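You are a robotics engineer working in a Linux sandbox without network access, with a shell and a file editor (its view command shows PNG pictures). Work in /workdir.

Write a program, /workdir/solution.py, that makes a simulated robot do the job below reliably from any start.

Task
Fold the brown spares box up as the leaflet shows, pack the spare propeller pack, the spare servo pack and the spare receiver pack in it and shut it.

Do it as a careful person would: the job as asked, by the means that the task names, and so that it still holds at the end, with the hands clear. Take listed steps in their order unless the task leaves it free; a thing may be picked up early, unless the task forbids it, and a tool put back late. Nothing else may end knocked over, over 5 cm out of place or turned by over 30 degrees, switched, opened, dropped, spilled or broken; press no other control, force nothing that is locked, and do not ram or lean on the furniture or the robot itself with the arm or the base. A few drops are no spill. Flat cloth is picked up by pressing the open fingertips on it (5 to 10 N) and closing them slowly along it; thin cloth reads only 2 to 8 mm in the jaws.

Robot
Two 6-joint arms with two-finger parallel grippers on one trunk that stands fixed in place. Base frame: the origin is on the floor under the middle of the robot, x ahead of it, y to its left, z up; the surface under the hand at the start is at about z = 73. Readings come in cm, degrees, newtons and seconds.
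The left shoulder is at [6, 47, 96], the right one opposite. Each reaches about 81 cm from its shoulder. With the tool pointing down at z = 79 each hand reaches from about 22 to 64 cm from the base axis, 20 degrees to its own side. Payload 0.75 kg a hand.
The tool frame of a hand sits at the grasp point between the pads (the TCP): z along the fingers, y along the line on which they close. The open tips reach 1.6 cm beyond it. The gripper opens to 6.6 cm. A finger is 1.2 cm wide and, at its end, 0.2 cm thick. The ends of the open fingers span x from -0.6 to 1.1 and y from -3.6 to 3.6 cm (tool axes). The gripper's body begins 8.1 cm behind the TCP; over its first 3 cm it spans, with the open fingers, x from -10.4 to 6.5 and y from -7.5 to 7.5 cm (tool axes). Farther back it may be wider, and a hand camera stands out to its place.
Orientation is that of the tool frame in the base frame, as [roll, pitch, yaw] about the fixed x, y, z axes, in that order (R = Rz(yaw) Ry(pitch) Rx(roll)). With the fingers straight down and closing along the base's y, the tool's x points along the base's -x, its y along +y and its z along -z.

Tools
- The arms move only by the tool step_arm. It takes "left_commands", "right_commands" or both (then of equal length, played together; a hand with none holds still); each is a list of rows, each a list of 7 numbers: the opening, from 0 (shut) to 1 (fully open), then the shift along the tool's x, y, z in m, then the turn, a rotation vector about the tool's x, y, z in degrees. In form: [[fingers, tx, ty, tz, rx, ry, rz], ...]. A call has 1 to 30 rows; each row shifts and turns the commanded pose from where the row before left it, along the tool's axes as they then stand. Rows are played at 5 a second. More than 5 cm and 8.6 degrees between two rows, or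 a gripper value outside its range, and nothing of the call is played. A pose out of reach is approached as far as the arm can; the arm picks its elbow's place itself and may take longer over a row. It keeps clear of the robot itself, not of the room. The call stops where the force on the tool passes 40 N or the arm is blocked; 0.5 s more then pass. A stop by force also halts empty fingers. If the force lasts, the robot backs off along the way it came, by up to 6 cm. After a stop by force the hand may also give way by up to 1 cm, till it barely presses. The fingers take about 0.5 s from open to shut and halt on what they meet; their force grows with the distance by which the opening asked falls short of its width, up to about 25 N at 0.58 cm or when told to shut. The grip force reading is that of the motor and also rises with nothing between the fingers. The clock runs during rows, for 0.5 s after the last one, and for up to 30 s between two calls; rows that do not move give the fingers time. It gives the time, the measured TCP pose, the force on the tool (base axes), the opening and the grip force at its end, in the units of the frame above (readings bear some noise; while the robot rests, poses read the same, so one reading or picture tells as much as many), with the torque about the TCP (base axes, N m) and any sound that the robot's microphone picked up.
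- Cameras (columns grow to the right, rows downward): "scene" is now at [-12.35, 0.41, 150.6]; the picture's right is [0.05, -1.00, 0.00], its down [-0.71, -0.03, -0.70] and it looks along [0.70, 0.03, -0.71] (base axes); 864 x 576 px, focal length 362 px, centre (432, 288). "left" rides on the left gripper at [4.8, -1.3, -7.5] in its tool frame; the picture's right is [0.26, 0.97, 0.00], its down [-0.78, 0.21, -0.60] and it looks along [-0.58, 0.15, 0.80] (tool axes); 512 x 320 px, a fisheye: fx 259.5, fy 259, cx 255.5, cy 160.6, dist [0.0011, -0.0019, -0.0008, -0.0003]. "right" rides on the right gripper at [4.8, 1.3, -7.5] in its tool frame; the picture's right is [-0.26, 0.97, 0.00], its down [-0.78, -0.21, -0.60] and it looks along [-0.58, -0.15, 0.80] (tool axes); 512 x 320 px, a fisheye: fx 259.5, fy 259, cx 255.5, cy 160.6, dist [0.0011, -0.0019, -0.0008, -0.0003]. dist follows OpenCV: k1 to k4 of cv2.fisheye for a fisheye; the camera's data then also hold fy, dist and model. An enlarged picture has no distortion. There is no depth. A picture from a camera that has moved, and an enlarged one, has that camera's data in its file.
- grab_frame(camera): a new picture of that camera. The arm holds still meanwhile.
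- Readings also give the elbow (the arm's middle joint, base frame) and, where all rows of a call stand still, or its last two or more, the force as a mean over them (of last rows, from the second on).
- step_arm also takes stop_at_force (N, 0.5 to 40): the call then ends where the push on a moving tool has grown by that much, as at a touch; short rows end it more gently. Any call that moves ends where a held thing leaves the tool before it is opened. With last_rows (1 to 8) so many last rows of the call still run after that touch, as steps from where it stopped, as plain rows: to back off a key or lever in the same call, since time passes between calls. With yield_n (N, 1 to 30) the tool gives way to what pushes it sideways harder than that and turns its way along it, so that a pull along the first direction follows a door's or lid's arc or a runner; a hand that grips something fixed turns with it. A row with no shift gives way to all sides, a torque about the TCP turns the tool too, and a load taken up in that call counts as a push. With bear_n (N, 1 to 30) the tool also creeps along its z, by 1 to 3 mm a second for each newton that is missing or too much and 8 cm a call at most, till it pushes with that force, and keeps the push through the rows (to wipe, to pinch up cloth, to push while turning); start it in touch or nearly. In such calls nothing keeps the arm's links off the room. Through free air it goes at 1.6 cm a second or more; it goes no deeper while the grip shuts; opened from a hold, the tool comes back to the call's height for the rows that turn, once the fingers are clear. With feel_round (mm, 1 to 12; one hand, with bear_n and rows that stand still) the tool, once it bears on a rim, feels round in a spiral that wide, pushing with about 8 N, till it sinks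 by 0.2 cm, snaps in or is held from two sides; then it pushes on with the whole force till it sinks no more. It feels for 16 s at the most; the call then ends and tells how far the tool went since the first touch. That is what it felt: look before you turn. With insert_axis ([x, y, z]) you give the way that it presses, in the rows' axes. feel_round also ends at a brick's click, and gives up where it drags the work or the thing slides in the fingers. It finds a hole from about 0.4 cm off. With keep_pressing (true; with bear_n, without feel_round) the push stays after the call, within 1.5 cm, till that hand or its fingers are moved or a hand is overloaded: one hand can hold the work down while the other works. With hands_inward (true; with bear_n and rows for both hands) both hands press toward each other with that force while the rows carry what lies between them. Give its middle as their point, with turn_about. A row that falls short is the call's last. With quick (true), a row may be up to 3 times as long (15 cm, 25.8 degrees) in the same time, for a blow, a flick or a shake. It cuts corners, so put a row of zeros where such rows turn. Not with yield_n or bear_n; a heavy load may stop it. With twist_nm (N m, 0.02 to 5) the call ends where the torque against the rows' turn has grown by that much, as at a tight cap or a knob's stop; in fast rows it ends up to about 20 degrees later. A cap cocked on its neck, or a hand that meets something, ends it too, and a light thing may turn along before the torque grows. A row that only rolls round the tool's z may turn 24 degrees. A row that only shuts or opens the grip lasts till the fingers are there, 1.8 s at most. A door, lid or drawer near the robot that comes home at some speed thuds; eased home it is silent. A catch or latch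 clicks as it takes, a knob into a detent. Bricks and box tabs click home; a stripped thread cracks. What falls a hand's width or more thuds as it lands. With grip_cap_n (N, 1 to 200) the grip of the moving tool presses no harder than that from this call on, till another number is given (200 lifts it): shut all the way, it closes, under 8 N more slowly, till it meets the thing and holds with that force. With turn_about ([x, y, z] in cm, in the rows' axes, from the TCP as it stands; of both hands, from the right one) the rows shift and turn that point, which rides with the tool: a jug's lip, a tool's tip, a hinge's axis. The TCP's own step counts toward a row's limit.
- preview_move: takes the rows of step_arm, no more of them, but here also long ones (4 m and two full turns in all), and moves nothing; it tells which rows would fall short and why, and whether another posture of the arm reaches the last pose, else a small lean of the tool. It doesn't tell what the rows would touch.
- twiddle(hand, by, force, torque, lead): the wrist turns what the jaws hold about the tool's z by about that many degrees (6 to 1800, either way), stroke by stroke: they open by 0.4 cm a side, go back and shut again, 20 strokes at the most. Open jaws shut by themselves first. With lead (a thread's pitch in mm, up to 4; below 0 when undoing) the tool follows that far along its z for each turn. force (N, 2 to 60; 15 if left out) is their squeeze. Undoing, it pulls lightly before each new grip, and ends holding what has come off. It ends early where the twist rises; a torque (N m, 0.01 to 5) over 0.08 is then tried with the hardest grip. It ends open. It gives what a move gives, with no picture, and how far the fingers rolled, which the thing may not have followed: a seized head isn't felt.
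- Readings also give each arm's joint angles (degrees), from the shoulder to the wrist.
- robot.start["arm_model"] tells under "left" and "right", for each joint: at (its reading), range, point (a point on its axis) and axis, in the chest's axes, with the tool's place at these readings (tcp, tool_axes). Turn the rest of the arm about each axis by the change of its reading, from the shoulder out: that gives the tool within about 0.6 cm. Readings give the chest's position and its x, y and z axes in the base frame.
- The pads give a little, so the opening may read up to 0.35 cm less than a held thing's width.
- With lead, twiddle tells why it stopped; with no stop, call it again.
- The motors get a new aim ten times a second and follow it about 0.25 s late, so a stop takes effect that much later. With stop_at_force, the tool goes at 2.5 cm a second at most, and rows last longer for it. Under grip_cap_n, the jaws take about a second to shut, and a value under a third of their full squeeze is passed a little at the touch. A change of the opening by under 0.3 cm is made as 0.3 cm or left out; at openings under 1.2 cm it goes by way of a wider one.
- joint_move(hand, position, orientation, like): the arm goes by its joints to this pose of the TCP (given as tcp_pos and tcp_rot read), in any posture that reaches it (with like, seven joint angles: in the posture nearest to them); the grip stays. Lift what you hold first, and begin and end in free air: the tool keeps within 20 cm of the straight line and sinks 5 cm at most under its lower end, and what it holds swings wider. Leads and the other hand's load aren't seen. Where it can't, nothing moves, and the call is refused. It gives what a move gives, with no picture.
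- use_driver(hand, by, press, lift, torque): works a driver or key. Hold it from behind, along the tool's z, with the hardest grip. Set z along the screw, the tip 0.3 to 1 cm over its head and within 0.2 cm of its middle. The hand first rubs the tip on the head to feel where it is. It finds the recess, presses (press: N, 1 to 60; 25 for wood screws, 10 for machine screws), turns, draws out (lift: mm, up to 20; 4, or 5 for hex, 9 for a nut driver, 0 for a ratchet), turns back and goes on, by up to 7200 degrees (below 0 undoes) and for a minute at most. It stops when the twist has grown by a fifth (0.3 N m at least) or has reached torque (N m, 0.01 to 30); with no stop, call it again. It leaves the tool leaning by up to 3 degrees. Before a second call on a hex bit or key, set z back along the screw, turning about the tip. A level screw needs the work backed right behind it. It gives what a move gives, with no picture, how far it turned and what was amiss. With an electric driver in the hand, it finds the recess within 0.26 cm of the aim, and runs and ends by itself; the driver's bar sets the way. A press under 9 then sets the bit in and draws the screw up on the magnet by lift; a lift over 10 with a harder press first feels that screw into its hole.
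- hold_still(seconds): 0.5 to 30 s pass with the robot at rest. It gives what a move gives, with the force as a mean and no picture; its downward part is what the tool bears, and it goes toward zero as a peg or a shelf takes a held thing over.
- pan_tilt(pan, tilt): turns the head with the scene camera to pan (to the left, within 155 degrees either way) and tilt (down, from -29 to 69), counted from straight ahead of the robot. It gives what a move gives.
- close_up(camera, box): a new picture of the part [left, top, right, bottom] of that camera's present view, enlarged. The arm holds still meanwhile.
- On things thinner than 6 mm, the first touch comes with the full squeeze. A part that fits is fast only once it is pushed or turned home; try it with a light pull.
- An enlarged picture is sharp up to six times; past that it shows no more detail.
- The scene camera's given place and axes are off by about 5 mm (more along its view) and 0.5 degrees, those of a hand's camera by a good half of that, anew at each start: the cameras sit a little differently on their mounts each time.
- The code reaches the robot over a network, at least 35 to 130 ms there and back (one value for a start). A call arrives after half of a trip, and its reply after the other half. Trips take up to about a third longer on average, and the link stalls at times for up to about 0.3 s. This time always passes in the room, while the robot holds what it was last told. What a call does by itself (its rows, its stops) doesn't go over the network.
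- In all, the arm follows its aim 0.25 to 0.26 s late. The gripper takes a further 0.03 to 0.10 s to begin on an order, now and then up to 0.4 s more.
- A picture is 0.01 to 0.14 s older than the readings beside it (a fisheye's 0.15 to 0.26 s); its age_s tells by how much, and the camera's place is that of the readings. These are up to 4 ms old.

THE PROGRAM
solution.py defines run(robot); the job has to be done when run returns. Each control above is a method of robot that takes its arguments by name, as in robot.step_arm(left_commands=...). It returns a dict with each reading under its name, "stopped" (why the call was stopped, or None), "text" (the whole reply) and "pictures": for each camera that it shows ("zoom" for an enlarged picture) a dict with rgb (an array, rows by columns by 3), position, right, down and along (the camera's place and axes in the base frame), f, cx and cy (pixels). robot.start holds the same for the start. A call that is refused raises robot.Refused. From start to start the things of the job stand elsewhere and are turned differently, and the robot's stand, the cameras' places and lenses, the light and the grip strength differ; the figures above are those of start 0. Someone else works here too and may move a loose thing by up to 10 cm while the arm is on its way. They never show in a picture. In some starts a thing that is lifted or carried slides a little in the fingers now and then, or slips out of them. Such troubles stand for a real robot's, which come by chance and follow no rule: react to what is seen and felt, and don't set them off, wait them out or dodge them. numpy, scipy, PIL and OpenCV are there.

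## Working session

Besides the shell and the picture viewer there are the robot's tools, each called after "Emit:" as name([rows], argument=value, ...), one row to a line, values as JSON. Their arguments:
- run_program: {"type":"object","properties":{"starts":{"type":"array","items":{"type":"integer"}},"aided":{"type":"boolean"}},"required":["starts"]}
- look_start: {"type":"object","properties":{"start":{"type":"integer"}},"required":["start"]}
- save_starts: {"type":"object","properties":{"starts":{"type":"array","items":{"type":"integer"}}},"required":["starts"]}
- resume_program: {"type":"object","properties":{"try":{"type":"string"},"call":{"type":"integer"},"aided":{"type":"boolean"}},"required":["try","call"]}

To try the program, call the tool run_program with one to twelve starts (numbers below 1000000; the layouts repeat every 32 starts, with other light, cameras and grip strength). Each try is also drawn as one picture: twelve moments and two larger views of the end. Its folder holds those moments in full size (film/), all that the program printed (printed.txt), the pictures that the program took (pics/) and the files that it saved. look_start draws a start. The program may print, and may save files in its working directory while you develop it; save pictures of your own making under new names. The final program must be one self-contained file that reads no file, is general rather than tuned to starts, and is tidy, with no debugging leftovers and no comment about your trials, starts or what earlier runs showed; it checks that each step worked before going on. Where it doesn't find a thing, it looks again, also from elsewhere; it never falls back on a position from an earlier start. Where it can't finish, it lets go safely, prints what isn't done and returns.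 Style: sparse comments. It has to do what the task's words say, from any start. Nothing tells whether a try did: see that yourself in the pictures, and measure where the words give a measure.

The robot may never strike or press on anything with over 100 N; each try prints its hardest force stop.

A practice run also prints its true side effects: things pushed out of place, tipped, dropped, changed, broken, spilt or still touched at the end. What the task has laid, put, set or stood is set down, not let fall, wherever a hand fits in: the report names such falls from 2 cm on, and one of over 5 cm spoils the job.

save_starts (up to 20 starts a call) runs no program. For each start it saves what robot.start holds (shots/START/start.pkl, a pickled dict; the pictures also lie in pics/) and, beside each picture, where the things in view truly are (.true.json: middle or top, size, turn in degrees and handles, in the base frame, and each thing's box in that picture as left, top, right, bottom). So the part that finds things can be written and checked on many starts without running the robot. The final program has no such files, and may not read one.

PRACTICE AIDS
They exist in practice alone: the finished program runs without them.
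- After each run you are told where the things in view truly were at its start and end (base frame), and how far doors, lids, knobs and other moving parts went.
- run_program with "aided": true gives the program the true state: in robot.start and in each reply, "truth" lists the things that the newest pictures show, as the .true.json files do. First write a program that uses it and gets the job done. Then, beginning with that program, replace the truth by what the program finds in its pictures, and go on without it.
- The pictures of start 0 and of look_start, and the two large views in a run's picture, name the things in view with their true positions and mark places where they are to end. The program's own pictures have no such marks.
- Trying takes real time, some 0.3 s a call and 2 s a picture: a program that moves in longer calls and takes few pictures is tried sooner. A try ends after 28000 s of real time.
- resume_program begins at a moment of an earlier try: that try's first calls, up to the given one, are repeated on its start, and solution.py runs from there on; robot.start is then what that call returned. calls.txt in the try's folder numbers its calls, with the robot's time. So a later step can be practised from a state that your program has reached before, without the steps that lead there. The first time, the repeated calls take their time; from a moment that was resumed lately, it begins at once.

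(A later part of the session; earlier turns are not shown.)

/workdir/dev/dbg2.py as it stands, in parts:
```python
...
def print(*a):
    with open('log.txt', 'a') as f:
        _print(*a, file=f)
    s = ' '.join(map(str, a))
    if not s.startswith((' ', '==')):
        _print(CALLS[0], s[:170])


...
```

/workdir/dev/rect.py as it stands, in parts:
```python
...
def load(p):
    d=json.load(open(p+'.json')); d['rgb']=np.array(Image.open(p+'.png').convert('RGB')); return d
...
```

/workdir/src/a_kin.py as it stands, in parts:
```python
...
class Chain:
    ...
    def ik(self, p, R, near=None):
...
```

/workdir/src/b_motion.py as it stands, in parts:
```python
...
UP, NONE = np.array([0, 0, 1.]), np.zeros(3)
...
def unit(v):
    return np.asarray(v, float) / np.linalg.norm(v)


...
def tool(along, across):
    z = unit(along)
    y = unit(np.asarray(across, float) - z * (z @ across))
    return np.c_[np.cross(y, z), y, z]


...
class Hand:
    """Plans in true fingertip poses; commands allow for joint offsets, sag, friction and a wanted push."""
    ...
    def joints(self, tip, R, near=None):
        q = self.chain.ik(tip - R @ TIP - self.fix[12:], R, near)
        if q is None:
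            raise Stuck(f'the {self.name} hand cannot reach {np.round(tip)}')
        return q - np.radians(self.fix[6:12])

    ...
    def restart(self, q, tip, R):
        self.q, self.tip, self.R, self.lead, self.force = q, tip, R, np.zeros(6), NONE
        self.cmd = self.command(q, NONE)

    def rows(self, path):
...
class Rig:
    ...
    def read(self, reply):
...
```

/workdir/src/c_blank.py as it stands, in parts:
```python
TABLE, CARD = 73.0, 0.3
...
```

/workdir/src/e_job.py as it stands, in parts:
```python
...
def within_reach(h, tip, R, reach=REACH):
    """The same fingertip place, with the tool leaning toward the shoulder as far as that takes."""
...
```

```bash
cd /workdir && cat src/e_job.py src/f_fold.py src/y_run.py src/z_main.py
```

```text
LOOKS = ((0, 90, -110), (28, 50, -55), (50, 95, 0), (22, 115, 55), (42, 90, 120), (5, 90, 10), (45, 78, 60), (35, 100, -70), (15, 10, 120))
REACH = 55.5
BODY = np.vstack([block(np.linspace(-4, 2, 3), np.linspace(-7.5, 7.5, 7), (-7.3, -11)), block(np.linspace(-11, 6.5, 8), (-2.5, 2.5), (-7, -14)),
                  block((-2, 2), (-5.5, 5.5), (-2, -5))]) - TIP


def within_reach(h, tip, R, reach=REACH):
    """The same fingertip place, with the tool leaning toward the shoulder as far as that takes."""
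    axis = np.cross(tip - h.chain.s, UP)
    for lean in range(0, 60, 2):
        S = spin(axis, lean) @ R
        if np.linalg.norm(tip - S[:, 2] * (HAND + TIP[2]) - h.chain.s) < reach:
            break
    return dict(tip=tip, R=S)


def apart(pose, other):
    return np.linalg.norm(pose[:2] - other[:2]) + 20 * abs(wrap(np.radians(pose[2] - other[2])))


class Job:
    def __init__(self, robot):
        self.rig, self.box, self.table = Rig(robot, robot.start), Box(), None
        self.packs = [Pack('propeller', (13.5, 4, 1.8), GREEN), Pack('servo', (6, 4.5, 2), RED), Pack('receiver', (7, 4.5, 2), BLUE)]
        self.scene = self.holding = self.laden = self.long_end = None
        self.pans = itertools.cycle((0, 10, -10))

    def fly(self, h, tip, R, finger=0, **_):
        """Goes by the joints; a swing far out to the side is drawn in, clear of the furniture beside the table."""
        if h.tip[0] > 40 and max(h.tip[1] * h.side, tip[1] * h.side) > 27:
            self.rig.jump(h, **within_reach(h, np.array([33, h.tip[1], TABLE + 24]), h.R))
        self.rig.jump(h, tip - R[:, 1] * finger * JAW, R)

    def rest(self, *hands):
        for h in hands or self.rig.hands:
            tip = np.array([23, 40. * h.side, 102])
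            if np.linalg.norm(h.tip - tip) > 1:
                self.fly(h, tip, tool(-UP, [0, 1, 0]))

    def inboard(self, tip, R):
        """The fingertip place, shifted till the hand is over the table: furniture stands close beside its far part."""
        X, table = tip + BODY @ R.T, self.table
        y = X[X[:, 0] > table.near + 22.5, 1]
        return tip + [0, max(0, table.right + .5 - y.min(initial=0)) - max(0, y.max(initial=0) - table.left + .5), 0]

    def travel(self, h, tip, R):
        """Comes down to a hovering pose from above everything."""
        tip = self.inboard(tip, R)
        self.fly(h, **within_reach(h, np.array([min(tip[0], 32), tip[1], TABLE + 24]), R))
        self.rig.go(h, [dict(within_reach(h, place, R), speed=16) for place in (tip * [1, 1, 0] + (TABLE + 22) * UP, tip)])

    def feel(self, h, waypoint, **options):
        """A move that may end at a touch."""
        try:
            self.rig.go(h, [waypoint], **options)
        except Stuck:
            self.rig.sync()

    def withdraw(self):
        """Sets down what is carried, lets go, and backs both hands off."""
        rig = self.rig
        rig.sync()
        if self.laden:
            self.feel(self.laden, dict(tip=np.r_[self.laden.tip[:2], TABLE + .6]), stop_at_force=8)
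        self.holding = self.laden = None
        rig.move(*[[dict(grip=min(1, h.gap / OPEN + .3)), dict(rows=4)] for h in rig.hands])
        for h in rig.hands:
            for way in (-5 * h.R[:, 2], 7 * UP):
                if h.tip[2] < TABLE + 24:
                    self.feel(h, dict(within_reach(h, h.tip + way, h.R), speed=6))
        self.rest()

    def zoom(self, X):
        picture = self.scene
        v = (X @ self.rig.flip - picture['position']) @ np.c_[picture['right'], picture['down'], picture['along']]
        uv = v[:, :2] / v[:, 2:] * picture['f'] + [picture['cx'], picture['cy']]
        half = max(50, (np.ptp(uv, axis=0) / [3, 2]).max() + 8) * np.array([1.5, 1])
        middle = np.clip((uv.min(0) + uv.max(0)) / 2, half, picture['rgb'].shape[1::-1] - half)
        frame = np.clip(np.r_[middle - half, middle + half], 0, picture['rgb'].shape[1::-1] * 2).astype(int).tolist()
        return View(self.rig, self.rig.call('close_up', camera='scene', box=frame)['pictures']['zoom'])

    def overview(self):
        return self.zoom(block((22, 72), (-54, 54), [TABLE]))

    def view_from(self, h):
        return View(self.rig, self.rig.call('grab_frame', camera=h.name)['pictures'][h.name], h)

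    def look(self, *hands, scans=()):
        """Updates the box's pose and creases; each scan lists the angles that some creases may have."""
        box = self.box
        pose, angles = box.pose, dict(box.angles)
        for attempt in range(3):
            if attempt == 2:
                self.withdraw()
            if attempt:
                box.sweep(self.overview(), scans[0][::len(scans[0]) // 9 + 1] if scans else [{}], 42)
            X = np.vstack([X for option in [{}] + [scan[k] for scan in scans for k in (0, len(scan) // 2, -1)]
                           for X in corners(shape_of(box.pose, {**box.angles, **option}))])
            views = [self.zoom(X)] + [self.view_from(h) for h in hands if attempt < 2]
            box.fit(views, (2, 1, .5), False)
            for enough in (.68, .5):
                for scan in scans:
                    box.scan(views, scan)
                if box.fit(views) > enough:
                    if attempt == 2:
                        raise Stuck('the box was lost from sight')
                    return
            box.pose, box.angles = pose, dict(angles)
        raise Stuck('the box is not to be seen')

    def approach(self, *stations, scans=()):
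        """Sends hands to their stations, and looks from there."""
        pose = self.box.pose
        for h, station in stations:
            self.fly(h, **station)
        self.look(*(h for h, _ in stations), scans=scans)
        if apart(pose, self.box.pose) > 2.5:
            raise Stuck('the box has moved')
        return self.box.frame()

    def survey(self):
        """Finds the blank. One that lies the other way round is worked as in a mirror."""
        rig = self.rig = Rig(self.rig.robot, self.rig.last)
        box = self.box
        rig.call('pan_tilt', pan=next(self.pans), tilt=55)
        self.rest()
        self.scene = rig.call('grab_frame', camera='scene')['pictures']['scene']
        box.sweep(self.overview())
        if np.cos(np.radians(box.pose[2])) > 0:
            self.rig = Rig(rig.robot, rig.last, mirrored=True)
            box.pose = box.pose * [1, -1, -1] + [0, 0, 180]
        box.pose[2] %= 360
        view = self.zoom(np.vstack(corners(box.shape())))
        for reach in (2, 1, .5):
            adjust(self.rig, box, [Edges(box.shape(), view, reach)])

    def map_table(self):
        self.table = Table(self.overview(), np.array([self.box.pose] + [pack.pose for pack in self.packs]))
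        for pack in self.packs:
            pack.limits = self.table.right - 2, self.table.left + 2

    def calibrate(self):
        """Looks at the flat blank from many sides, to learn where the hands and the cameras truly are."""
        rig, box = self.rig, self.box
        self.look()
        found = list(box.found)
        for h in rig.hands:
            rig.go(h, [dict(grip=1)])
            aim = box.frame()[0](0, 4 - 10 * h.side)
            aim[:2] = np.clip(aim[:2], (37, -14), (40, 14)) * [1, 0] + [0, h.side * np.clip(aim[1] * h.side, 5, 16)]
            for lean, heading, roll in LOOKS:
                R = tool(tan(lean) * rz(-np.radians(heading) * h.side)[:, 0] - UP, [0, 1, 0])
                R = R @ rz(np.radians(roll) * h.side - h.joints(aim - 16 * R[:, 2], R)[5])
                rig.jump(h, **within_reach(h, aim + R @ [3, 0, -16], R))
                rig.call('hold_still', seconds=.5)
                edges = register(box.shape(), self.view_from(h))
                if edges:
                    found.append(edges)
                    if sum(e.view.hand is h for e in found) in (1, 3):
                        adjust(rig, box, found)
            self.rest(h)
        error = adjust(rig, box, found)
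        rig.sync()
        pose = box.pose
        self.look()
        if error > .06 or apart(pose, box.pose) > .4 or any(sum(e.view.hand is h for e in found) < 5 for h in rig.hands):
            raise Stuck('the pictures do not agree')


PIN = 21
ROLLED = [dict(front=48., top=angle, inner=angle + 3) for angle in np.arange(10., 70, 5)] + [dict(front=90., top=78., inner=101.)]
FAR_SIDE, BACK_PLACE, WING_PLACE, LID_PLACE = np.array([(37, 2.5, 180), (36.5, 2, 180), (38, 3, 180), (37, 3.5, 172)])


def side_place(job, s):
    table = job.table
    return np.array([max(43.5, table.near + 15.4), np.clip((table.left + table.right) / 2 + 9, 3, 6), 180]) if s > 0 else FAR_SIDE


def drag(job, goal, slack=1.5):
    """Slides the blank under two fingertips."""
    rig, box = job.rig, job.box
    A, B = rig.hands
    spots = {A: (0, -4), B: (0, 20)}

    def spot(h, pose):
        return np.array([*pose[:2], TABLE]) + rz(np.radians(pose[2])) @ [*spots[h], 0]

    def stance(h, pose, z):
        """A finger that pushes away from its shoulder trails, or it would jam."""
        G, outward = rz(np.radians(pose[2])), unit((spot(h, box.pose) - h.chain.s) * [1, 1, 0])
        trail = outward * np.clip((spot(h, goal) - spot(h, box.pose)) @ outward / 8, 0, .25)
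        return within_reach(h, spot(h, pose) + z * UP, tool(G[:, 1] * h.side * tan(20) - trail - UP, -h.side * G[:, 0]))
    for more in (0, 0, .7, 1.5):
        if apart(box.pose, goal) < slack + more:
            return
        job.approach(*((h, stance(h, box.pose, 11)) for h in (B, A)))
        ways = {h: spot(h, goal) - spot(h, box.pose) for h in (A, B)}
        rig.move(*[[dict(stance(h, box.pose, 1.5), grip=0), dict(stance(h, box.pose, .3), speed=3), dict(force=-4 * UP, rows=3), dict(rows=1)] for h in (A, B)])
        longest, paths = max(map(np.linalg.norm, ways.values())), []
        for h, way in ways.items():
            down, z = 5 + 6 * (np.linalg.norm(way) / longest) ** 2, h.at[2] - TABLE
            paths.append([dict(stance(h, box.pose, z), force=-down * UP, rows=3)] +
                         [dict(stance(h, box.pose + (goal - box.pose) * share, z), force=down * (min(.55, .2 * k + .2) * way / max(1, np.linalg.norm(way)) - UP))
                          for k, share in enumerate(np.linspace(0, 1, int(longest) + 4)[1:])] + [dict(rows=2)])
        rig.move(*paths)
        note(job, 'drag', (A.at - A.tip) * 10, A.felt, (B.at - B.tip) * 10, B.felt)
        rig.move(*[[dict(force=NONE), within_reach(h, h.tip + 4 * UP, h.R), dict(within_reach(h, h.tip + 11 * UP, h.R), grip=1)] for h in (A, B)])
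        box.pose = goal
        job.look()
    if apart(box.pose, goal) > slack + 2:
        raise Stuck('the blank does not slide')


def pin_station(box, y, x=0):
    P, ex, ey = box.frame()
    return dict(tip=P(x, y, 10), R=tool(-ey * .9 - UP, ex))


def pin(job, y, force, x=0):
    """Hand B holds the blank down with its fingertips."""
    P, B = job.box.frame()[0], job.rig.B
    job.rig.go(B, [dict(tip=P(x, y, 1.7), grip=1), dict(tip=P(x, y, .4), speed=3), dict(force=-5 * UP), dict(rows=1)])
    job.rig.go(B, [dict(tip=B.at, force=-force * UP)])


def unpin(job):
    return [dict(force=NONE), dict(tip=job.rig.B.tip + 7 * UP + 2 * job.box.frame()[2]), dict(tip=job.rig.B.tip + 11 * UP + 5 * job.box.frame()[2], grip=1)]


class Side:
    """The outer finger of hand A at one of the two sides; x counts outward."""
    WIDTH, PUSH = 4.75, 16

    def __init__(self, job, s):
        self.job, self.rig, self.s, self.floor = job, job.rig, s, 0

    def at(self, x, z, y=-4.5, **more):
        (P, ex, ey), s = self.job.box.frame(), self.s
        R = tool(-s * ex * tan(12) + ey * tan(12 if s > 0 else 20) - UP, ex - s * ey * tan(15))
        return dict(tip=P(s * x, y, z), R=R, finger=s, **more)

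    def push(self, inward, up):
        return -inward * self.s * self.job.box.frame()[1] + up * UP

    def where(self):
        P, ex, _ = self.job.box.frame()
        p = self.rig.A.finger(self.s) - P(0, 0)
        return self.s * p @ ex, p[2]

    def bear(self):
        """Keeps up the pin's push, which changes as its arm is drawn aside."""
        B = self.rig.B
        return [dict(force=B.force - np.clip(.7 * (25 - B.felt[2]), -3, 3) * UP)]

    def touch_down(self, y):
        """Returns the waypoint that slides the fingertip on to the edge: slantwise, where a move away from the shoulder would jam it."""
        skew = .35 * (1 + self.s)
        self.rig.move([dict(grip=1), self.at(14.4, 1.5, y + skew), self.at(14.4, .1, y + skew, speed=3), dict(force=-6 * UP), dict(rows=2)])
        self.floor = self.where()[1]
        return self.at(13.2, self.floor, y, force=self.push(3 + skew, skew - 6) - 4 * skew * self.job.box.frame()[2], speed=3)

    def lift(self):
        """Breaks the crease: pushed square against the cut edge, the pad lifts it by friction. Tells how far it rose."""
        rig, at, push, A = self.rig, functools.partial(self.at, y=-3.7), self.push, self.rig.A
        ey = self.job.box.frame()[2]
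        level = wanted = push(self.PUSH, 0) + 1.5 * ey
        rig.move([self.touch_down(-3.7), dict(force=level - 6 * UP, rows=4), dict(rows=1)],
                 [dict(rows=3), dict(force=push(-.65 * self.PUSH, -PIN - 3 + 3 * self.s), rows=4)])
        rig.move([dict(tip=A.at, force=level - 2 * UP, rows=3), dict(rows=1)], self.bear())
        edge, start, angle, extra = self.where()[0], A.at, 0, 2 + self.s
        note(self.job, 'edge', self.floor, self.where(), A.pressure(self.s), rig.B.felt)
        log = []
        for _ in range(12):
            aim = angle + 4
            sn, cs = sincos(aim)
            up = (min(7, aim / 2) - self.PUSH * sn) / cs + extra
            rig.move([dict(tip=start + push(self.WIDTH * (1 - cs), self.WIDTH * sn), force=level + up * UP, rows=3), dict(rows=1)], self.bear())
            x, z = self.where()
            risen = np.degrees(np.arcsin(np.clip((z - self.floor) / self.WIDTH, 0, 1)))
            log.append(f'{risen:.0f}:' + fmt([A.pressure(self.s) @ push(1, 0), A.pressure(self.s) @ ey, A.pressure(self.s)[2], rig.B.pressure()[2]]).replace(' ', ','))
            if edge - x > self.WIDTH * (1 - sincos(risen)[1]) + 1.8:
                break
            angle = risen
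            if angle > 18:
                break
            level = level + .6 * (wanted - A.pressure(self.s)) * [1, 1, 0]
            extra += np.clip(.25 * (aim - angle), -1, .8)
        note(self.job, 'lift', *log, edge - x, extra, (rig.B.at - rig.B.tip) * 10, peek=A)
        rig.move([dict(force=NONE), at(14.4, 2.6, speed=5), at(14.4, 10)], [dict(force=-PIN * UP, rows=2)])
        return angle

    def swept(self, a):
        sn, cs = sincos(a)
        z = np.interp(a, [15, 45, 75], [0, 2, 3.2]) if a < 78 else 3.3 * sn
        x = self.WIDTH * cs - (self.WIDTH * sn - z) * tan(12) if a < 78 else 3.3 * cs
        force = self.push(np.interp(a, [15, 45, 75, 135], [13, 10, 8, 7]), np.interp(a, [15, 25, 45, 75, 135], [0, 6, 2, -1, -9]))
        return self.at(8.9 + x, self.floor + z, grip=np.interp(a, [60, 90], [1, .6]), force=force + (1 + self.s) * self.job.box.frame()[2], speed=3)

    def sweep(self, start, depth):
        """Turns the side far over, as it springs back, and presses it that much deeper than it first goes."""
        rig, at, A = self.rig, self.at, self.rig.A
        ey = self.job.box.frame()[2]
        if start < 45:
            rig.move([self.touch_down(-4.5), at(13, self.floor, force=self.push(12, -4))], [dict(rows=2), dict(force=self.push(-10, -PIN) - (1 + self.s) * ey)])
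            for angles in ((15, 22, 30), (45, 60)):
                rig.move([self.swept(a) for a in angles] + [dict(rows=1)])
                note(self.job, ' ', angles[-1], self.where(), A.pressure(self.s), rig.B.pressure(), rig.B.felt)
            for _ in range(3):
                if self.where()[0] > 12:
                    rig.move([dict(force=A.force + 3 * UP), dict(rows=1)])
                    note(self.job, '  nudge', self.where(), A.pressure(self.s), rig.B.pressure(), rig.B.felt)
        else:
            rig.move([at(12, 10, grip=1), at(12, 3, speed=6)])
        for angles in ((75, 90, 105), (120, 133)):
            rig.move([self.swept(a) for a in angles] + [dict(rows=1)], [dict(force=self.push(-5, -15))])
            note(self.job, ' ', angles[-1], self.where(), A.pressure(self.s), rig.B.pressure(), rig.B.felt)
        rig.move([dict(rows=4)])
        z = self.where()[1]
        log = []
        for _ in range(15 if z > 1.5 else 0):
            rig.move([dict(force=A.force - 1.3 * UP, tip=A.tip + self.push(.04, -.05)), dict(rows=1)])
            log.append(z - self.where()[1])
            if z - self.where()[1] > depth or A.felt[2] > 28:
                break
        note(self.job, 'pressed', z, self.where(), len(log), log[-3:], A.felt, peek=A)
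        rig.move([dict(self.swept(120), force=self.push(3, 0)), dict(self.swept(100), force=NONE), at(10.5, 4, speed=4, grip=.8), at(11, 12, grip=1)],
                 [dict(force=-15 * UP)])


def fold_side(job, s):
    rig, box, side = job.rig, job.box, Side(job, s)
    name, ears = ('side', s), [('front ear', s), ('back ear', s)]
    if box.angles[name] > 84:
        return
    drag(job, side_place(job, s))
    job.approach((rig.A, side.at(14.4, 10)), (rig.B, pin_station(box, -.7, s)))
    if box.angles[name] < 12:
        pin(job, -.7, PIN, s)
        risen = side.lift()
        rig.move([], unpin(job))
        job.look(rig.A, scans=[span(name, 0, 24)])
        if risen < 16.5 and box.angles[name] < 5:
            raise Stuck('the side stays flat')
    depth = .5 + .05 * s
    for _ in range(3):
        pin(job, 1.5, PIN, -s)
        side.sweep(box.angles[name], depth)
        rig.move([], unpin(job))
        box.angles.update(dict.fromkeys(ears, -25))
        job.look(rig.A, scans=[span(name, 0, 108)] + [span(ear, -45, 15) for ear in ears])
        if not 20 < box.angles[name] < 84:
            break
        depth += .03 * (87 - box.angles[name]) * (box.angles[name] > 70)
    if box.angles[name] < 84:
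        raise Stuck('the side does not stand')


def twist_ear(job, h, name, s):
    """Grips an ear from above, turns it right back onto its side, and lets it spring out to square."""
    rig, box, ear = job.rig, job.box, (name, s)
    P, ex, ey = box.frame()
    end, reach = (-1, 4.5) if name == 'front ear' else (1, 4.2)

    def pose(a, back=0, **more):
        up = spin(-s * ey, 91) @ ex * s
        flap = spin(end * s * up, a) @ ey * end
        return dict(tip=P(8.65 * s, 8.82 * end, .15) + up * (2.7 + back) + flap * reach, R=tool(-up, np.cross(up, flap) * flip), **more)

    def stroke():
        """The angles that the wrist's roll allows, from near the ear's own on."""
        angles = np.linspace(box.angles[ear], 160, 21)
        free = np.array([abs(h.joints(w['tip'], w['R'])[5]) < 2.95 for w in map(pose, angles)])
        first = free.argmax()
        return angles[first:][np.minimum.accumulate(free[first:])] if free.any() and angles[first] < angles[0] + 20 else angles[:1]
    strokes = {}
    for flip in (1, -1):
        strokes[flip] = stroke()
    flip = max(strokes, key=lambda flip: 2 * strokes[flip][-1] - strokes[flip][0])
    P, ex, ey = job.approach((h, pose(strokes[flip][0], 8)), scans=[span(ear, -45, 120)])
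    angles = stroke()
    if len(angles) < 6:
        raise Stuck(f'the wrist cannot turn the {name}')
    rig.go(h, [pose(angles[0], 4, grip=.7), pose(angles[0], speed=6), dict(grip=0, rows=3), dict(rows=2)])
    if h.gap < .08:
        raise Stuck(f'the {name} is not in the jaws')
    rig.go(h, [pose(a) for a in angles[1:]] + [dict(rows=1)])
    note(job, 'ear', h.gap, h.felt, angles[[0, -1]], peek=h)
    rig.call('hold_still', seconds=3)
    rest = box.angles[ear] = angles[0] + (angles[-1] - angles[0]) / 2 if angles[-1] < 120 else angles[-1] - 70
    rig.go(h, [pose(a) for a in np.linspace(angles[-1], rest, 6)[1:]] + [dict(grip=.3), dict(rows=2), pose(rest, 4), pose(rest, 8, grip=1)])
    job.look(h, scans=[span(ear, -20, 130)])


def fold_ear(job, h, name, s):
    for _ in range(3):
        if job.box.angles[name, s] > 83:
            return
        twist_ear(job, h, name, s)
    if job.box.angles[name, s] < 80:
        raise Stuck(f'the {name} springs back')


def fold_front_ear(job, s):
    drag(job, FAR_SIDE)
    job.approach((job.rig.B, pin_station(job.box, 11.5)))
    pin(job, 11.5, 15)
    fold_ear(job, job.rig.A, 'front ear', s)
    job.rig.move([], unpin(job))


def lift_front(job):
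    """Bends the inner wall's end off the table, so that a finger can get under it."""
    rig, box = job.rig, job.box
    A, B = rig.hands
    P, _, ey = box.frame()
    length, push = 9.5, 13

    def at(y, z, **more):
        return dict(tip=P(0, y, z), R=tool(ey * tan(11) - UP, -ey), finger=1, **more)
    P, _, ey = job.approach((A, at(-20.2, 11)), (B, pin_station(box, 3)))
    pin(job, 3, PIN)
    rig.move([dict(grip=1), at(-20.2, 1.5), at(-20.2, .1, speed=3), dict(force=-6 * UP), dict(rows=2)])
    floor = A.finger(1)[2] - TABLE
    rig.move([at(-18.7, floor, force=4 * ey - 5 * UP, speed=3), dict(force=push * ey - 5 * UP, rows=4), dict(rows=2)],
             [dict(rows=3), dict(force=-PIN * UP - .3 * push * ey, rows=4)])
    edge = (A.finger(1) - P(0, 0)) @ ey

    def lift(a):
        sn, cs = sincos(a)
        return at(edge + length * (1 - cs), floor + length * sn, force=push * (ey * cs - UP * sn) + min(a / 15, 1) * 5.5 * (UP * cs + ey * sn), speed=4)
    rig.move([lift(a) for a in (0, 5, 10, 15, 20)] + [dict(rows=1)])
    note(job, 'front lift', floor, edge, A.finger(1)[2] - TABLE, A.felt, peek=A)
    rig.move([dict(force=NONE), at(-20.5, 5.5), at(-20.5, 11)], [dict(force=-PIN * UP)])
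    rig.move([], unpin(job))
    box.angles.update(top=10, inner=2)
    job.look(A, scans=[span('top', 0, 30)])


def raise_front(job):
    rig, box = job.rig, job.box
    A, B = rig.hands
    P, _, ey = box.frame()

    def at(y, z, lean, gap, fy=0, fz=0, speed=4):
        return dict(tip=P(0, y, z), R=tool(ey * tan(lean) - UP, -ey), finger=1, grip=gap / OPEN, force=fy * ey + fz * UP, speed=speed)

    def held(a, b, push):
        (sa, ca), (sb, cb) = sincos(a), sincos(b)
        return at(-9.15 - 4.7 * ca - 2.8 * cb + .3 * cb, 4.7 * sa + 2.8 * sb - .1, 89 - b, 0, push * sa, push * ca, 6)
    P, _, ey = job.approach((A, at(-20.3, 10, 34, OPEN)), (B, pin_station(box, 5)))
    pin(job, 5, 11)
    rig.move([dict(grip=1), at(-20.2, 1.3, 34, OPEN, speed=8), at(-20.2, 0, 34, OPEN, 0, -3, 3), dict(rows=1)])
    z = A.finger(1)[2] - TABLE + .15
    rig.move([at(y, z, 34, OPEN, speed=3) for y in (-20.2, -17.4)])
    rig.move([at(-16.8, .6, 34, 5, 4, 3), at(-16, 1.5, 34, 3.5, 4, 3), at(-15.5, 2, 34, 2, 4, 3), dict(rows=1), at(-15.5, 2.2, 34, 0, 3, 3), dict(rows=3)])
    note(job, 'scoop', z, A.gap, A.felt, peek=A)
    if not .08 < A.gap < 1.2:
        raise Stuck('the inner wall is not in the jaws')
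    for rows in (((15, 55, 5), (30, 60, 6), (45, 70, 6)), ((60, 78, 6), (72, 88, 5), (82, 100, 4))):
        rig.move([held(*row) for row in rows] + [dict(rows=2)])
    note(job, 'raised', A.gap, A.felt, peek=A)
    rig.move([dict(rows=8), at(-10.5, 6.8, 4, 2, 2), at(-12.9, 6.2, 19, 4), at(-16.7, 5.6, 29, 6, speed=6), at(-20, 11, 35, 6, speed=10)])
    rig.move([], unpin(job))
    box.angles.update(front=45, top=15, inner=3)
    job.look(A, scans=[span('front', 0, 70)])


def fold_front_wall(job):
    if job.box.angles['front'] < 35:
        drag(job, FAR_SIDE, 3)
        lift_front(job)
        raise_front(job)
    if job.box.angles['front'] < 35:
        raise Stuck('the front wall stays down')


def roll_front(job):
    """Rolls the inner wall over the ears, and pinches it home."""
    rig, box = job.rig, job.box
    A, B = rig.hands
    P, _, ey = box.frame()

    def at(y, z, lean, gap, fy=0, fz=0, speed=4):
        return dict(tip=P(0, y, z), R=tool(ey * tan(lean) - UP, -ey), finger=-1, grip=gap / OPEN, force=fy * ey + fz * UP, speed=speed)
    P, _, ey = job.approach((A, at(-19.2, 12.5, 40, 4)), (B, pin_station(box, 5)))
    pin(job, 5, 11)
    rig.clicks = 0
    rig.move([at(-19.2, 12.5, 40, 4), at(-19.2, 6, 41, 4, speed=10), at(-15.7, 5.8, 41, 4, speed=8)])
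    rig.move([at(*row) for row in ((-12.7, 7.05, 41, 4, 3, 1), (-10.2, 7.55, 41, 4, 3, 0), (-8.5, 7.05, 37, 4.2, 3, -2))])
    rig.move([at(*row) for row in ((-7.5, 6, 26, 4.2, 3, -4), (-6.9, 4.7, 15, 4.3, 2, -6), (-6.35, 3.35, 4, 4.1, 2, -7), (-6, 2.2, -1, 3.7, 0, -6),
                                   (-6.2, 1.3, -1, 3.3, 0, -5), (-6.8, 1.1, -1, 2.6, 0, -3), (-7.5, 1.2, -1, 1.9), (-8.2, 1.4, -1, 1.2, 0, 1),
                                   (-8.5, 1.5, -1, 0, 0, 1))] + [dict(rows=2)])
    log = []
    for _ in range(9):
        rig.move([dict(force=NONE), dict(rows=7)])
        doubled = .6 < A.gap < 1.1
        log.append(A.gap)
        rig.move([dict(force=-28 * UP), dict(rows=4)])
        log.append(A.gap)
        if doubled:
            break
    note(job, 'pinched', log, A.felt, A.at[2] - TABLE, rig.last[A.name + '_gripper_force'])
    rig.move([dict(force=-15 * UP), dict(grip=.2, rows=4), dict(force=NONE, grip=.4), dict(rows=3), dict(tip=A.tip + 10 * UP)], [dict(rows=20)] + unpin(job))
    job.look(A, scans=[ROLLED])


TRIES = 5


def get_bearings(job):
    job.survey()
    job.calibrate()


def both(text, step, name, low, high):
    """A step for the right part and then for the left one."""
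    def part(side, sign):
        return text.format(side), lambda job: step(job, sign * int(job.rig.flip[1, 1])), [span((name, s), low, high) for s in (1, -1)]
    return [part('right', 1), part('left', -1)]


def steps(job):
    """In the leaflet's order: what is done, how, and the angles that a failed try may leave."""
    return [('find the box', get_bearings, None),
            ('make room for folding', make_room, []),
            *both('fold up the {} side', fold_side, 'side', 0, 108),
            *both('fold in the {} front ear', fold_front_ear, 'front ear', -45, 130),
            ('fold up the front wall', fold_front_wall, [span('front', 0, 70), span('top', 0, 45)]),
            ('fold the top and the inner wall over, till the tabs click', fold_inner_wall, [ROLLED]),
            *both('fold in the {} back ear', fold_back_ear, 'back ear', -45, 130),
            ('fold up the back wall', fold_back_wall, [span('back', 0, 60), span('lid', 0, 60)]),
            *both('fold in the {} wing', fold_wing, 'wing', -9, 120),
            ('fold the flap', fold_flap, [span('flap', -9, 90)]),
            *((f'pack the {pack.name} pack', lambda job, pack=pack: stow(job, pack), None) for pack in job.packs),
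            ('shut the lid', shut_lid, LID_SCANS)]


def achieve(job, what, step, scans):
    """Tries a step till its checks pass, letting go and looking afresh in between."""
    for count in range(TRIES):
        try:
            if count:
                job.withdraw()
            if count and scans is not None:
                job.look(scans=scans)
            if count and scans:
                clear_away(job)
            step(job)
            return True
        except (Stuck, ValueError) as trouble:
            print(f'{what}: {trouble}')
    return False


def run(robot):
    job = Job(robot)
    left = steps(job)
    while left and achieve(job, *left[0]):
        left.pop(0)
    if left:
        with contextlib.suppress(Stuck):
            job.withdraw()
        print('Not done:', '; '.join(what for what, *_ in left))
    else:
        print('The box is folded, packed and shut.')
```

```bash
cd /workdir && ls runs/112* && cat runs/112*/log.txt | tail -30 && cat runs/112*/printed.txt && cat dev/r2.py && cat dev/lib2.py && cat dev/dry2.py
```

```text
calls.txt
film
film.png
log.txt
looks.pkl
pics
printed.txt
solution.py
state_456.pkl
 419 find servo head True true 64.7,8.0,10 z74.0 tilt0 e[0.4 -0.2 -1.1]
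pack the servo pack: the left arm is at the end of a joint
 436 find servo head True true 49.3,18.5,15 z74.0 tilt0 e[0.3 0 -1.2]
 444 grip servo 4.28 [-2 1.3 2.9] 0.10 [0.1 0.1 -0.5 0] 
 447 look 37.2,3.5,173 e[0 0 -0.8] q0.93 rs=90 ls=91 fw=89 top=82(+6) iw=97(-6) rbe=91 lbe=90 bw=32 rw=93 lw=92 flap=53
 450 over 0.10 [-0.1 0.1 -0.4 0] 
 452 set 4.28 [-4 4.8 9] [-0.2 0.2 0] 
 456 find servo head True true 34.0,7.4,84 z74.3 tilt0 e[0.3 0.1 -0.4]
== 15 pack the servo pack @456
423 pack the servo pack: the left arm is at the end of a joint


def steps_from(job, first, last=99):
    for k, (what, step, creases) in list(enumerate(steps(job)))[first:last + 1]:
        if not achieve(job, what, step, creases):
            print('GAVE UP', what)
            job.withdraw()
            job.zoom(np.vstack(corners(job.box.shape())))
            return
        keep(job, f'{k} {what}')

import pickle, json, glob, sys, time
for f in sorted(glob.glob('/workdir/src/[a-d]_*.py')):
    exec(compile(open(f).read(), f, 'exec'))
from PIL import Image
np.set_printoptions(suppress=True, linewidth=170, precision=2)
def sheet(ims, cols, name='/tmp/m.png', scale=1):
    h, w = max(i.shape[0] for i in ims), max(i.shape[1] for i in ims)
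    ims = [np.pad(i, ((0, h - i.shape[0]), (0, w - i.shape[1]), (0, 0))) for i in ims]
    ims = ims + [np.zeros_like(ims[0])] * (-len(ims) % cols)
    im = np.vstack([np.hstack(ims[k:k + cols]) for k in range(0, len(ims), cols)])
    Image.fromarray(cv2.resize(im, None, fx=scale, fy=scale, interpolation=cv2.INTER_AREA)).save(name)
def draw(e):
    im = e.view.rgb.astype(np.uint8).copy()
    im[e.view.hidden > 0, 2] = 110
    for p, ok, d in zip(e.uv, e.seen, e.dashed):
        cv2.circle(im, tuple(np.round(p).astype(int).tolist()), 1, ((0, 255, 255) if d else (0, 255, 0)) if ok else (255, 0, 0), -1)
    return im
def truth_of(k):
    T = {}
    for c in ('left', 'right', 'scene'):
        T.update({x['name']: x for x in list(json.load(open(f'/workdir/shots/{k}/pics/000_{c}.true.json')).values())[1]})
    return T
def true_pose(T):
    b = T['brown spares box']
    return np.array([*b['centre'][:2], b['yaw'] % 360])
def looks(run):
    out = []
    with open(glob.glob(f'/workdir/runs/{run}*/looks.pkl')[0], 'rb') as f:
        while True:
            try: out.append(pickle.load(f))
            except EOFError: return out
def views_of(L):
    vs = []
    for v in L['views']:
        rig = Rig(None, v['reply'], L['flip'][1, 1] < 0)
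        rig.head, rig.A.fix, rig.B.fix = L['fix']; rig.sync()
        vs.append(View(rig, v['picture'], v['hand'] and rig.hands[v['hand'] < 0]))
    return vs
"""python3 dev/dry2.py 'cx,cy,yaw' 'statement' [-v]: dry run; prints the tightest clearances and joint ranges per step"""
exec(open('/workdir/dev/lib2.py').read().replace('[a-d]', '[a-y]'))
from scipy.spatial import cKDTree
_b = {}; exec(open('/workdir/dev/kin.py').read() + open('/workdir/dev/motion.py').read() + open('/workdir/dev/body.py').read(), _b)
verbose = '-v' in sys.argv
start = pickle.load(open('/workdir/shots/1/start.pkl', 'rb'))
class Fake:
    Refused = ZeroDivisionError
    def __getattr__(self, n):
        return lambda **k: dict(start, stopped=None, text='')
fake = Fake(); fake.start = start
job = Job(fake); rig, box = job.rig, job.box; A, B = rig.hands
box.pose = np.array(list(map(float, sys.argv[1].split(','))))
job.table = Table.__new__(Table); job.table.near, job.table.left, job.table.right = 22.5, 52, -36.5; job.table.leaflet = (GRID[..., 0] > 61) & (abs(GRID[..., 1] - 5) < 20)
def echo(self, reply):
    for h in self.hands:
        h.at, h.gap, h.facing, h.now, h.felt = h.tip, max(.9, h.grip * 6.6), h.R, h.q, NONE
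Rig.read = echo; Job.look = lambda *a, **k: None; Job.view_from = lambda *a: None
register = lambda *a: None; adjust = lambda *a: 0; box.found = []
note = fmt = lambda *a, **k: ''
trace, worst = {}, {}
_cmd = Hand.command
def cmd(self, q, force):
    trace.setdefault(self, []).append(q)
    return _cmd(self, q, force)
Hand.command = cmd
def cloud(h, q):
    p, R = h.chain.fk(q); body, fingers = _b['hand_points'](h.grip * 6.6, h.side)
    Bm = rz(q[0]) @ ry(q[1] + q[2] - np.pi / 2)
    return np.vstack([p + body @ R.T, p - R[:, 2] * HAND + _b['_block'](-30, 0, -2.8, 2.8, -2.8, 2.8, 1.5) @ Bm.T]), p + fingers @ R.T
def report(kind):
    T = {h: trace.get(h, [h.q]) for h in rig.hands}; n = max(map(len, T.values()))
    card = cKDTree(points(box.shape(), RIM_PANEL, RIM[:, 0])); m = dict(hands=99, plat=99, low=99, card=99, leaf=99, part=99, q4=99, lim=99)
    for k in sorted(set(list(range(0, n, 3)) + [n - 1])):
        S = [cloud(h, T[h][min(k, len(T[h]) - 1)]) for h in T]
        m['hands'] = min(m['hands'], cKDTree(np.vstack(S[0])).query(np.vstack(S[1])[::3], distance_upper_bound=12)[0].min())
        for (P, F), h in zip(S, T):
            if h in trace:
                m['plat'] = min(m['plat'], np.hypot(np.maximum(P[:, 0] - 14.3, 0), np.maximum(P[:, 2] - 91.2, 0)).min()); m['low'] = min(m['low'], P[:, 2].min() - 73)
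                m['card'] = min(m['card'], card.query((np.vstack([P, F]) if kind == 'j' else P)[::2], distance_upper_bound=12)[0].min())
                D = np.c_[job.table.near + 24.5 - P[:, 0], P[:, 1] - job.table.right + 1, 89.5 - P[:, 2], P[:, 2] - 115]; d = np.linalg.norm(np.maximum(D, 0), axis=1) + np.minimum(D.max(1), 0)
                if d.min() < m['part']: m['part'] = d.min(); where = (k, n, P[d.argmin()].round(), h.tip.round())
                X = np.vstack([P, F]); m['leaf'] = min(m['leaf'], 61 - (X[:, 0] - (X[:, 2] - 73) * .2)[(X[:, 2] < 105) & (abs(X[:, 1]) < 35)].max(initial=0))
    for h in trace:
        Q = np.array(trace[h]); m['lim'] = min(m['lim'], np.degrees(min((Q - LIMITS[:, 0]).min(), (LIMITS[:, 1] - Q).min())))
        if kind == 'm': m['q4'] = min(m['q4'], np.degrees(abs(Q[:, 4]).min()))
    if verbose: print(' ', kind, ''.join('AB'[h is B] for h in trace), ' '.join(f'{k} {v:.1f}' for k, v in m.items() if v < (15 if k in ('q4', 'lim') else 5)))
    if verbose and m['part'] < 4: print('      ', where)
    for k, v in m.items(): worst[kind + ':' + k] = min(worst.get(kind + ':' + k, 99), v)
    trace.clear()
_move, _jump = Rig.move, Rig.jump
def move(self, *a, **k):
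    trace.clear(); _move(self, *a, **k); report('m')
def jump(self, h, *a, **k):
    q = h.q; _jump(self, h, *a, **k); trace.clear(); trace[h] = list(np.linspace(q, h.q, 31)); report('j')
Rig.move, Rig.jump = move, jump
for st in sys.argv[2].split(';'):
    try:
        exec(st.strip())
    except Stuck as e:
        print('STUCK', e)
    if worst: print(st.strip(), '|', ' '.join(f'{k} {v:.1f}' for k, v in worst.items() if v < (15 if k[2:] in ('q4', 'lim') else 4)))
    worst.clear()
```

```bash
cd /workdir && cat > /tmp/t1.py <<'E'
exec(open('/workdir/dev/lib2.py').read().replace('[a-d]','[a-y]'))
def trial(cx, cy, side, reach, lift=12):
    h = Hand(side, 'left')
    c = np.array([cx, cy, TABLE]); shoulder = h.chain.s * [1, 1, 0] + TABLE * UP
    way = shoulder + 52 * unit(c - shoulder) - c
    far, upright = np.linalg.norm((h.chain.s - c)[:2]), tool(-UP, np.cross(h.chain.s - c, UP))
    contact = unit(way) * np.interp(far, (70, 72), (0, 1.5)) + 2 * UP
    stretched = functools.partial(within_reach, h, R=upright, reach=reach)
    R = stretched(c + contact)['R']
    hov = within_reach(h, c + 2 * UP + R @ [2, 0, -10], R)
    h.gap = 0
    h.restart(h.joints(**hov), **hov)
    top = c + contact
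    path = [dict(grip=0), stretched(top + 4 * UP), dict(stretched(top), speed=3), dict(force=-np.interp(far, (50, 60), (5, 10)) * UP), dict(rows=1),
                       dict(within_reach(h, top + way, upright), speed=4), dict(force=NONE), dict(tip=top + way + lift * UP)]
    for k, w in enumerate(path):
        try:
            h.rows([w])
            print(k, np.degrees(h.q).round(), round(np.degrees(np.arccos(-h.R[2, 2]))))
        except Stuck as e:
            print(k, e, np.degrees(h.q).round()); break
trial(64.7, 8, 1, 59.5)
E
python3 /tmp/t1.py; sed -n 415,440p runs/112*/calls.txt | cut -c1-200
```

```text
0 [-34.  45.  67.   0.  37.  -0.] 30
1 [-34.  67.  32.   0.  51.  -0.] 30
2 [-34.  71.  32.   0.  47.  -0.] 30
3 the left arm is at the end of a joint [-34.  71.  32.   0.  47.  -0.]
415 782.3 s close_up
416 782.5 s close_up
417 782.8 s close_up
418 784.7 s joint_move
419 787.9 s step_arm
420 788.0 s grab_frame
421 794.9 s step_arm
422 798.1 s step_arm
423 798.2 s close_up
424 800.1 s joint_move
425 803.5 s step_arm
426 803.6 s grab_frame
427 808.7 s step_arm
428 810.3 s step_arm
429 811.9 s step_arm
430 813.1 s step_arm
431 814.8 s joint_move
432 816.8 s joint_move
433 816.9 s close_up
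434 817.2 s close_up
435 819.0 s joint_move
436 822.3 s step_arm
437 822.4 s grab_frame
438 824.1 s step_arm
439 825.7 s step_arm
440 827.5 s step_arm
```

```bash
cd /workdir && python3 -c "
import pickle
s=pickle.load(open('shots/1/start.pkl','rb'))
for j in s['arm_model']['left']['joints'] if 'joints' in s['arm_model']['left'] else s['arm_model']['left']: print(j)
"; sed -n 1,12p runs/112*/calls.txt | cut -c1-200; grep -n "call" runs/112*/log.txt | head; sed -n 440,470p runs/112*/calls.txt | cut -c1-100
```

```text
at
range
point
axis
slides
tcp
tool_axes
1 1.2 s pan_tilt
2 3.1 s joint_move
3 5.0 s joint_move
4 5.0 s grab_frame
5 5.2 s close_up
6 8.3 s close_up
7 9.1 s close_up
8 10.2 s step_arm
9 12.4 s joint_move
10 13.5 s hold_still
11 13.5 s grab_frame
12 15.9 s joint_move
440 827.5 s step_arm
441 829.2 s joint_move
442 830.9 s joint_move
443 831.0 s close_up
444 831.2 s close_up
445 833.1 s joint_move
446 836.5 s step_arm
447 836.6 s grab_frame
448 843.5 s step_arm
449 848.3 s step_arm
450 848.4 s close_up
451 850.0 s joint_move
452 852.5 s step_arm
453 854.1 s step_arm
454 854.1 s grab_frame
455 856.7 s step_arm
456 858.9 s step_arm
457 860.9 s step_arm
458 861.0 s grab_frame
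459 861.1 s grab_frame
460 863.1 s step_arm
461 863.2 s close_up
462 866.6 s step_arm
463 866.6 s grab_frame
464 866.8 s grab_frame
465 868.6 s step_arm
466 870.4 s step_arm
467 874.2 s step_arm
468 876.5 s joint_move
469 876.6 s close_up
470 877.0 s close_up
```

```bash
cd /workdir && python3 -c "
import pickle
s=pickle.load(open('shots/1/start.pkl','rb'))
m=s['arm_model']['left']
print(m['range'])
"
```

```text
[[-175.0, 175.0], [-104.0, 70.0], [0.0, 0.0], [2.0, 178.0], [-175.0, 175.0], [-105.0, 126.0], [-175.0, 175.0]]
```

```bash
cd /workdir && cat > /tmp/t1.py <<'E'
exec(open('/workdir/dev/lib2.py').read().replace('[a-d]','[a-y]'))
def trial(far, reach, side=1, fixq=0):
    h = Hand(side, 'left'); h.fix[7] = fixq
    shoulder = h.chain.s * [1, 1, 0] + TABLE * UP
    c = shoulder + far * unit([58.7, -39, 0])
    way = shoulder + 52 * unit(c - shoulder) - c
    far, upright = np.linalg.norm((h.chain.s - c)[:2]), tool(-UP, np.cross(h.chain.s - c, UP))
    contact = unit(way) * np.interp(far, (70, 72), (0, 1.5)) + 2 * UP
    stretched = functools.partial(within_reach, h, R=upright, reach=reach)
    R = stretched(c + contact)['R']
    hov = within_reach(h, c + 2 * UP + R @ [2, 0, -10], R)
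    h.gap = 0
    h.restart(h.joints(**hov), **hov)
    top = c + contact
    path = [dict(grip=0), stretched(top + 4 * UP), dict(stretched(top), speed=3), dict(force=-np.interp(far, (50, 60), (5, 10)) * UP), dict(rows=1),
                       dict(within_reach(h, top + way, upright), speed=4), dict(force=NONE), dict(tip=top + way + 12 * UP)]
    worst = 0
    try:
        for g, p, R_ in h.rows(path):
            worst = max(worst, np.degrees(h.chain.ik(p, R_)[1]))
    except Stuck as e:
        worst = 99
    return f'{np.degrees(np.arccos(-R[2, 2])):3.0f}/{worst:4.1f}'
for far in (57, 59, 61, 63, 65, 67, 68, 69, 70, 70.5, 71, 72, 73, 74, 75, 76, 77):
    print(far, *[trial(far, r) for r in (57.5, 58, 58.5, 59, 59.5)], '|', *[trial(far, r, fixq=-1.5) for r in (57.5, 58, 58.5, 59, 59.5)])
E
python3 /tmp/t1.py; grep -h "fix\|calib" runs/100_start*/log.txt | head
```

```text
57   0/59.9   0/59.9   0/59.9   0/59.9   0/59.9 |   0/61.4   0/61.4   0/61.4   0/61.4   0/61.4
59   4/61.6   4/61.6   2/64.1   2/64.1   0/67.1 |   4/63.1   4/63.1   2/65.6   2/65.6   0/68.6
61  10/61.2   8/63.5   8/63.5   6/66.2   4/69.7 |  10/62.7   8/65.0   8/65.0   6/67.7   4/99.0
63  16/61.1  14/63.2  14/63.2  12/65.6  10/68.7 |  16/62.6  14/64.7  14/64.7  12/67.1  10/99.0
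65  22/61.5  20/63.3  18/65.5  18/65.5  16/68.2 |  22/63.0  20/64.8  18/67.0  18/67.0  16/69.7
67  28/62.4  26/64.0  24/65.9  22/68.3  22/68.3 |  28/63.9  26/65.5  24/67.4  22/69.8  22/69.8
68  30/63.8  28/65.4  28/65.4  26/67.4  24/99.0 |  30/65.2  28/66.9  28/66.9  26/68.9  24/99.0
69  34/63.8  32/65.3  30/67.0  28/69.1  28/69.1 |  34/65.3  32/66.7  30/68.5  28/99.0  28/99.0
70  36/65.4  36/65.4  34/66.9  32/68.7  30/99.0 |  36/66.9  36/66.9  34/68.4  32/99.0  30/99.0
70.5  38/64.6  36/65.8  34/67.3  32/69.2  30/99.0 |  38/66.1  36/67.3  34/68.8  32/99.0  30/99.0
71  38/65.0  36/66.2  34/67.8  32/69.7  32/69.7 |  38/66.4  36/67.7  34/69.2  32/99.0  32/99.0
72  38/65.7  36/67.0  36/67.0  34/68.7  32/99.0 |  38/67.2  36/68.5  36/68.5  34/99.0  32/99.0
73  42/66.4  40/67.5  38/68.9  36/99.0  36/99.0 |  42/67.9  40/69.0  38/99.0  36/99.0  36/99.0
74  46/67.4  44/68.4  42/69.5  40/99.0  38/99.0 |  46/68.9  44/69.8  42/99.0  40/99.0  38/99.0
75  50/68.9  48/69.6  46/99.0  44/99.0  42/99.0 |  50/99.0  48/99.0  46/99.0  44/99.0  42/99.0Traceback (most recent call last):
  File "/tmp/t1.py", line 25, in <module>
    print(far, *[trial(far, r) for r in (57.5, 58, 58.5, 59, 59.5)], '|', *[trial(far, r, fixq=-1.5) for r in (57.5, 58, 58.5, 59, 59.5)])
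                 ~~~~~^^^^^^^^
  File "/tmp/t1.py", line 13, in trial
    h.restart(h.joints(**hov), **hov)
    ~~~~~~~~~^^^^^^^^^^^^^^^^^^^^^^^^
  File "/workdir/src/b_motion.py", line 86, in restart
    self.cmd = self.command(q, NONE)
               ~~~~~~~~~~~~^^^^^^^^^
  File "/workdir/src/b_motion.py", line 81, in command
    raise Stuck(f'the {self.name} arm is at the end of a joint')
Stuck: the left arm is at the end of a joint
```

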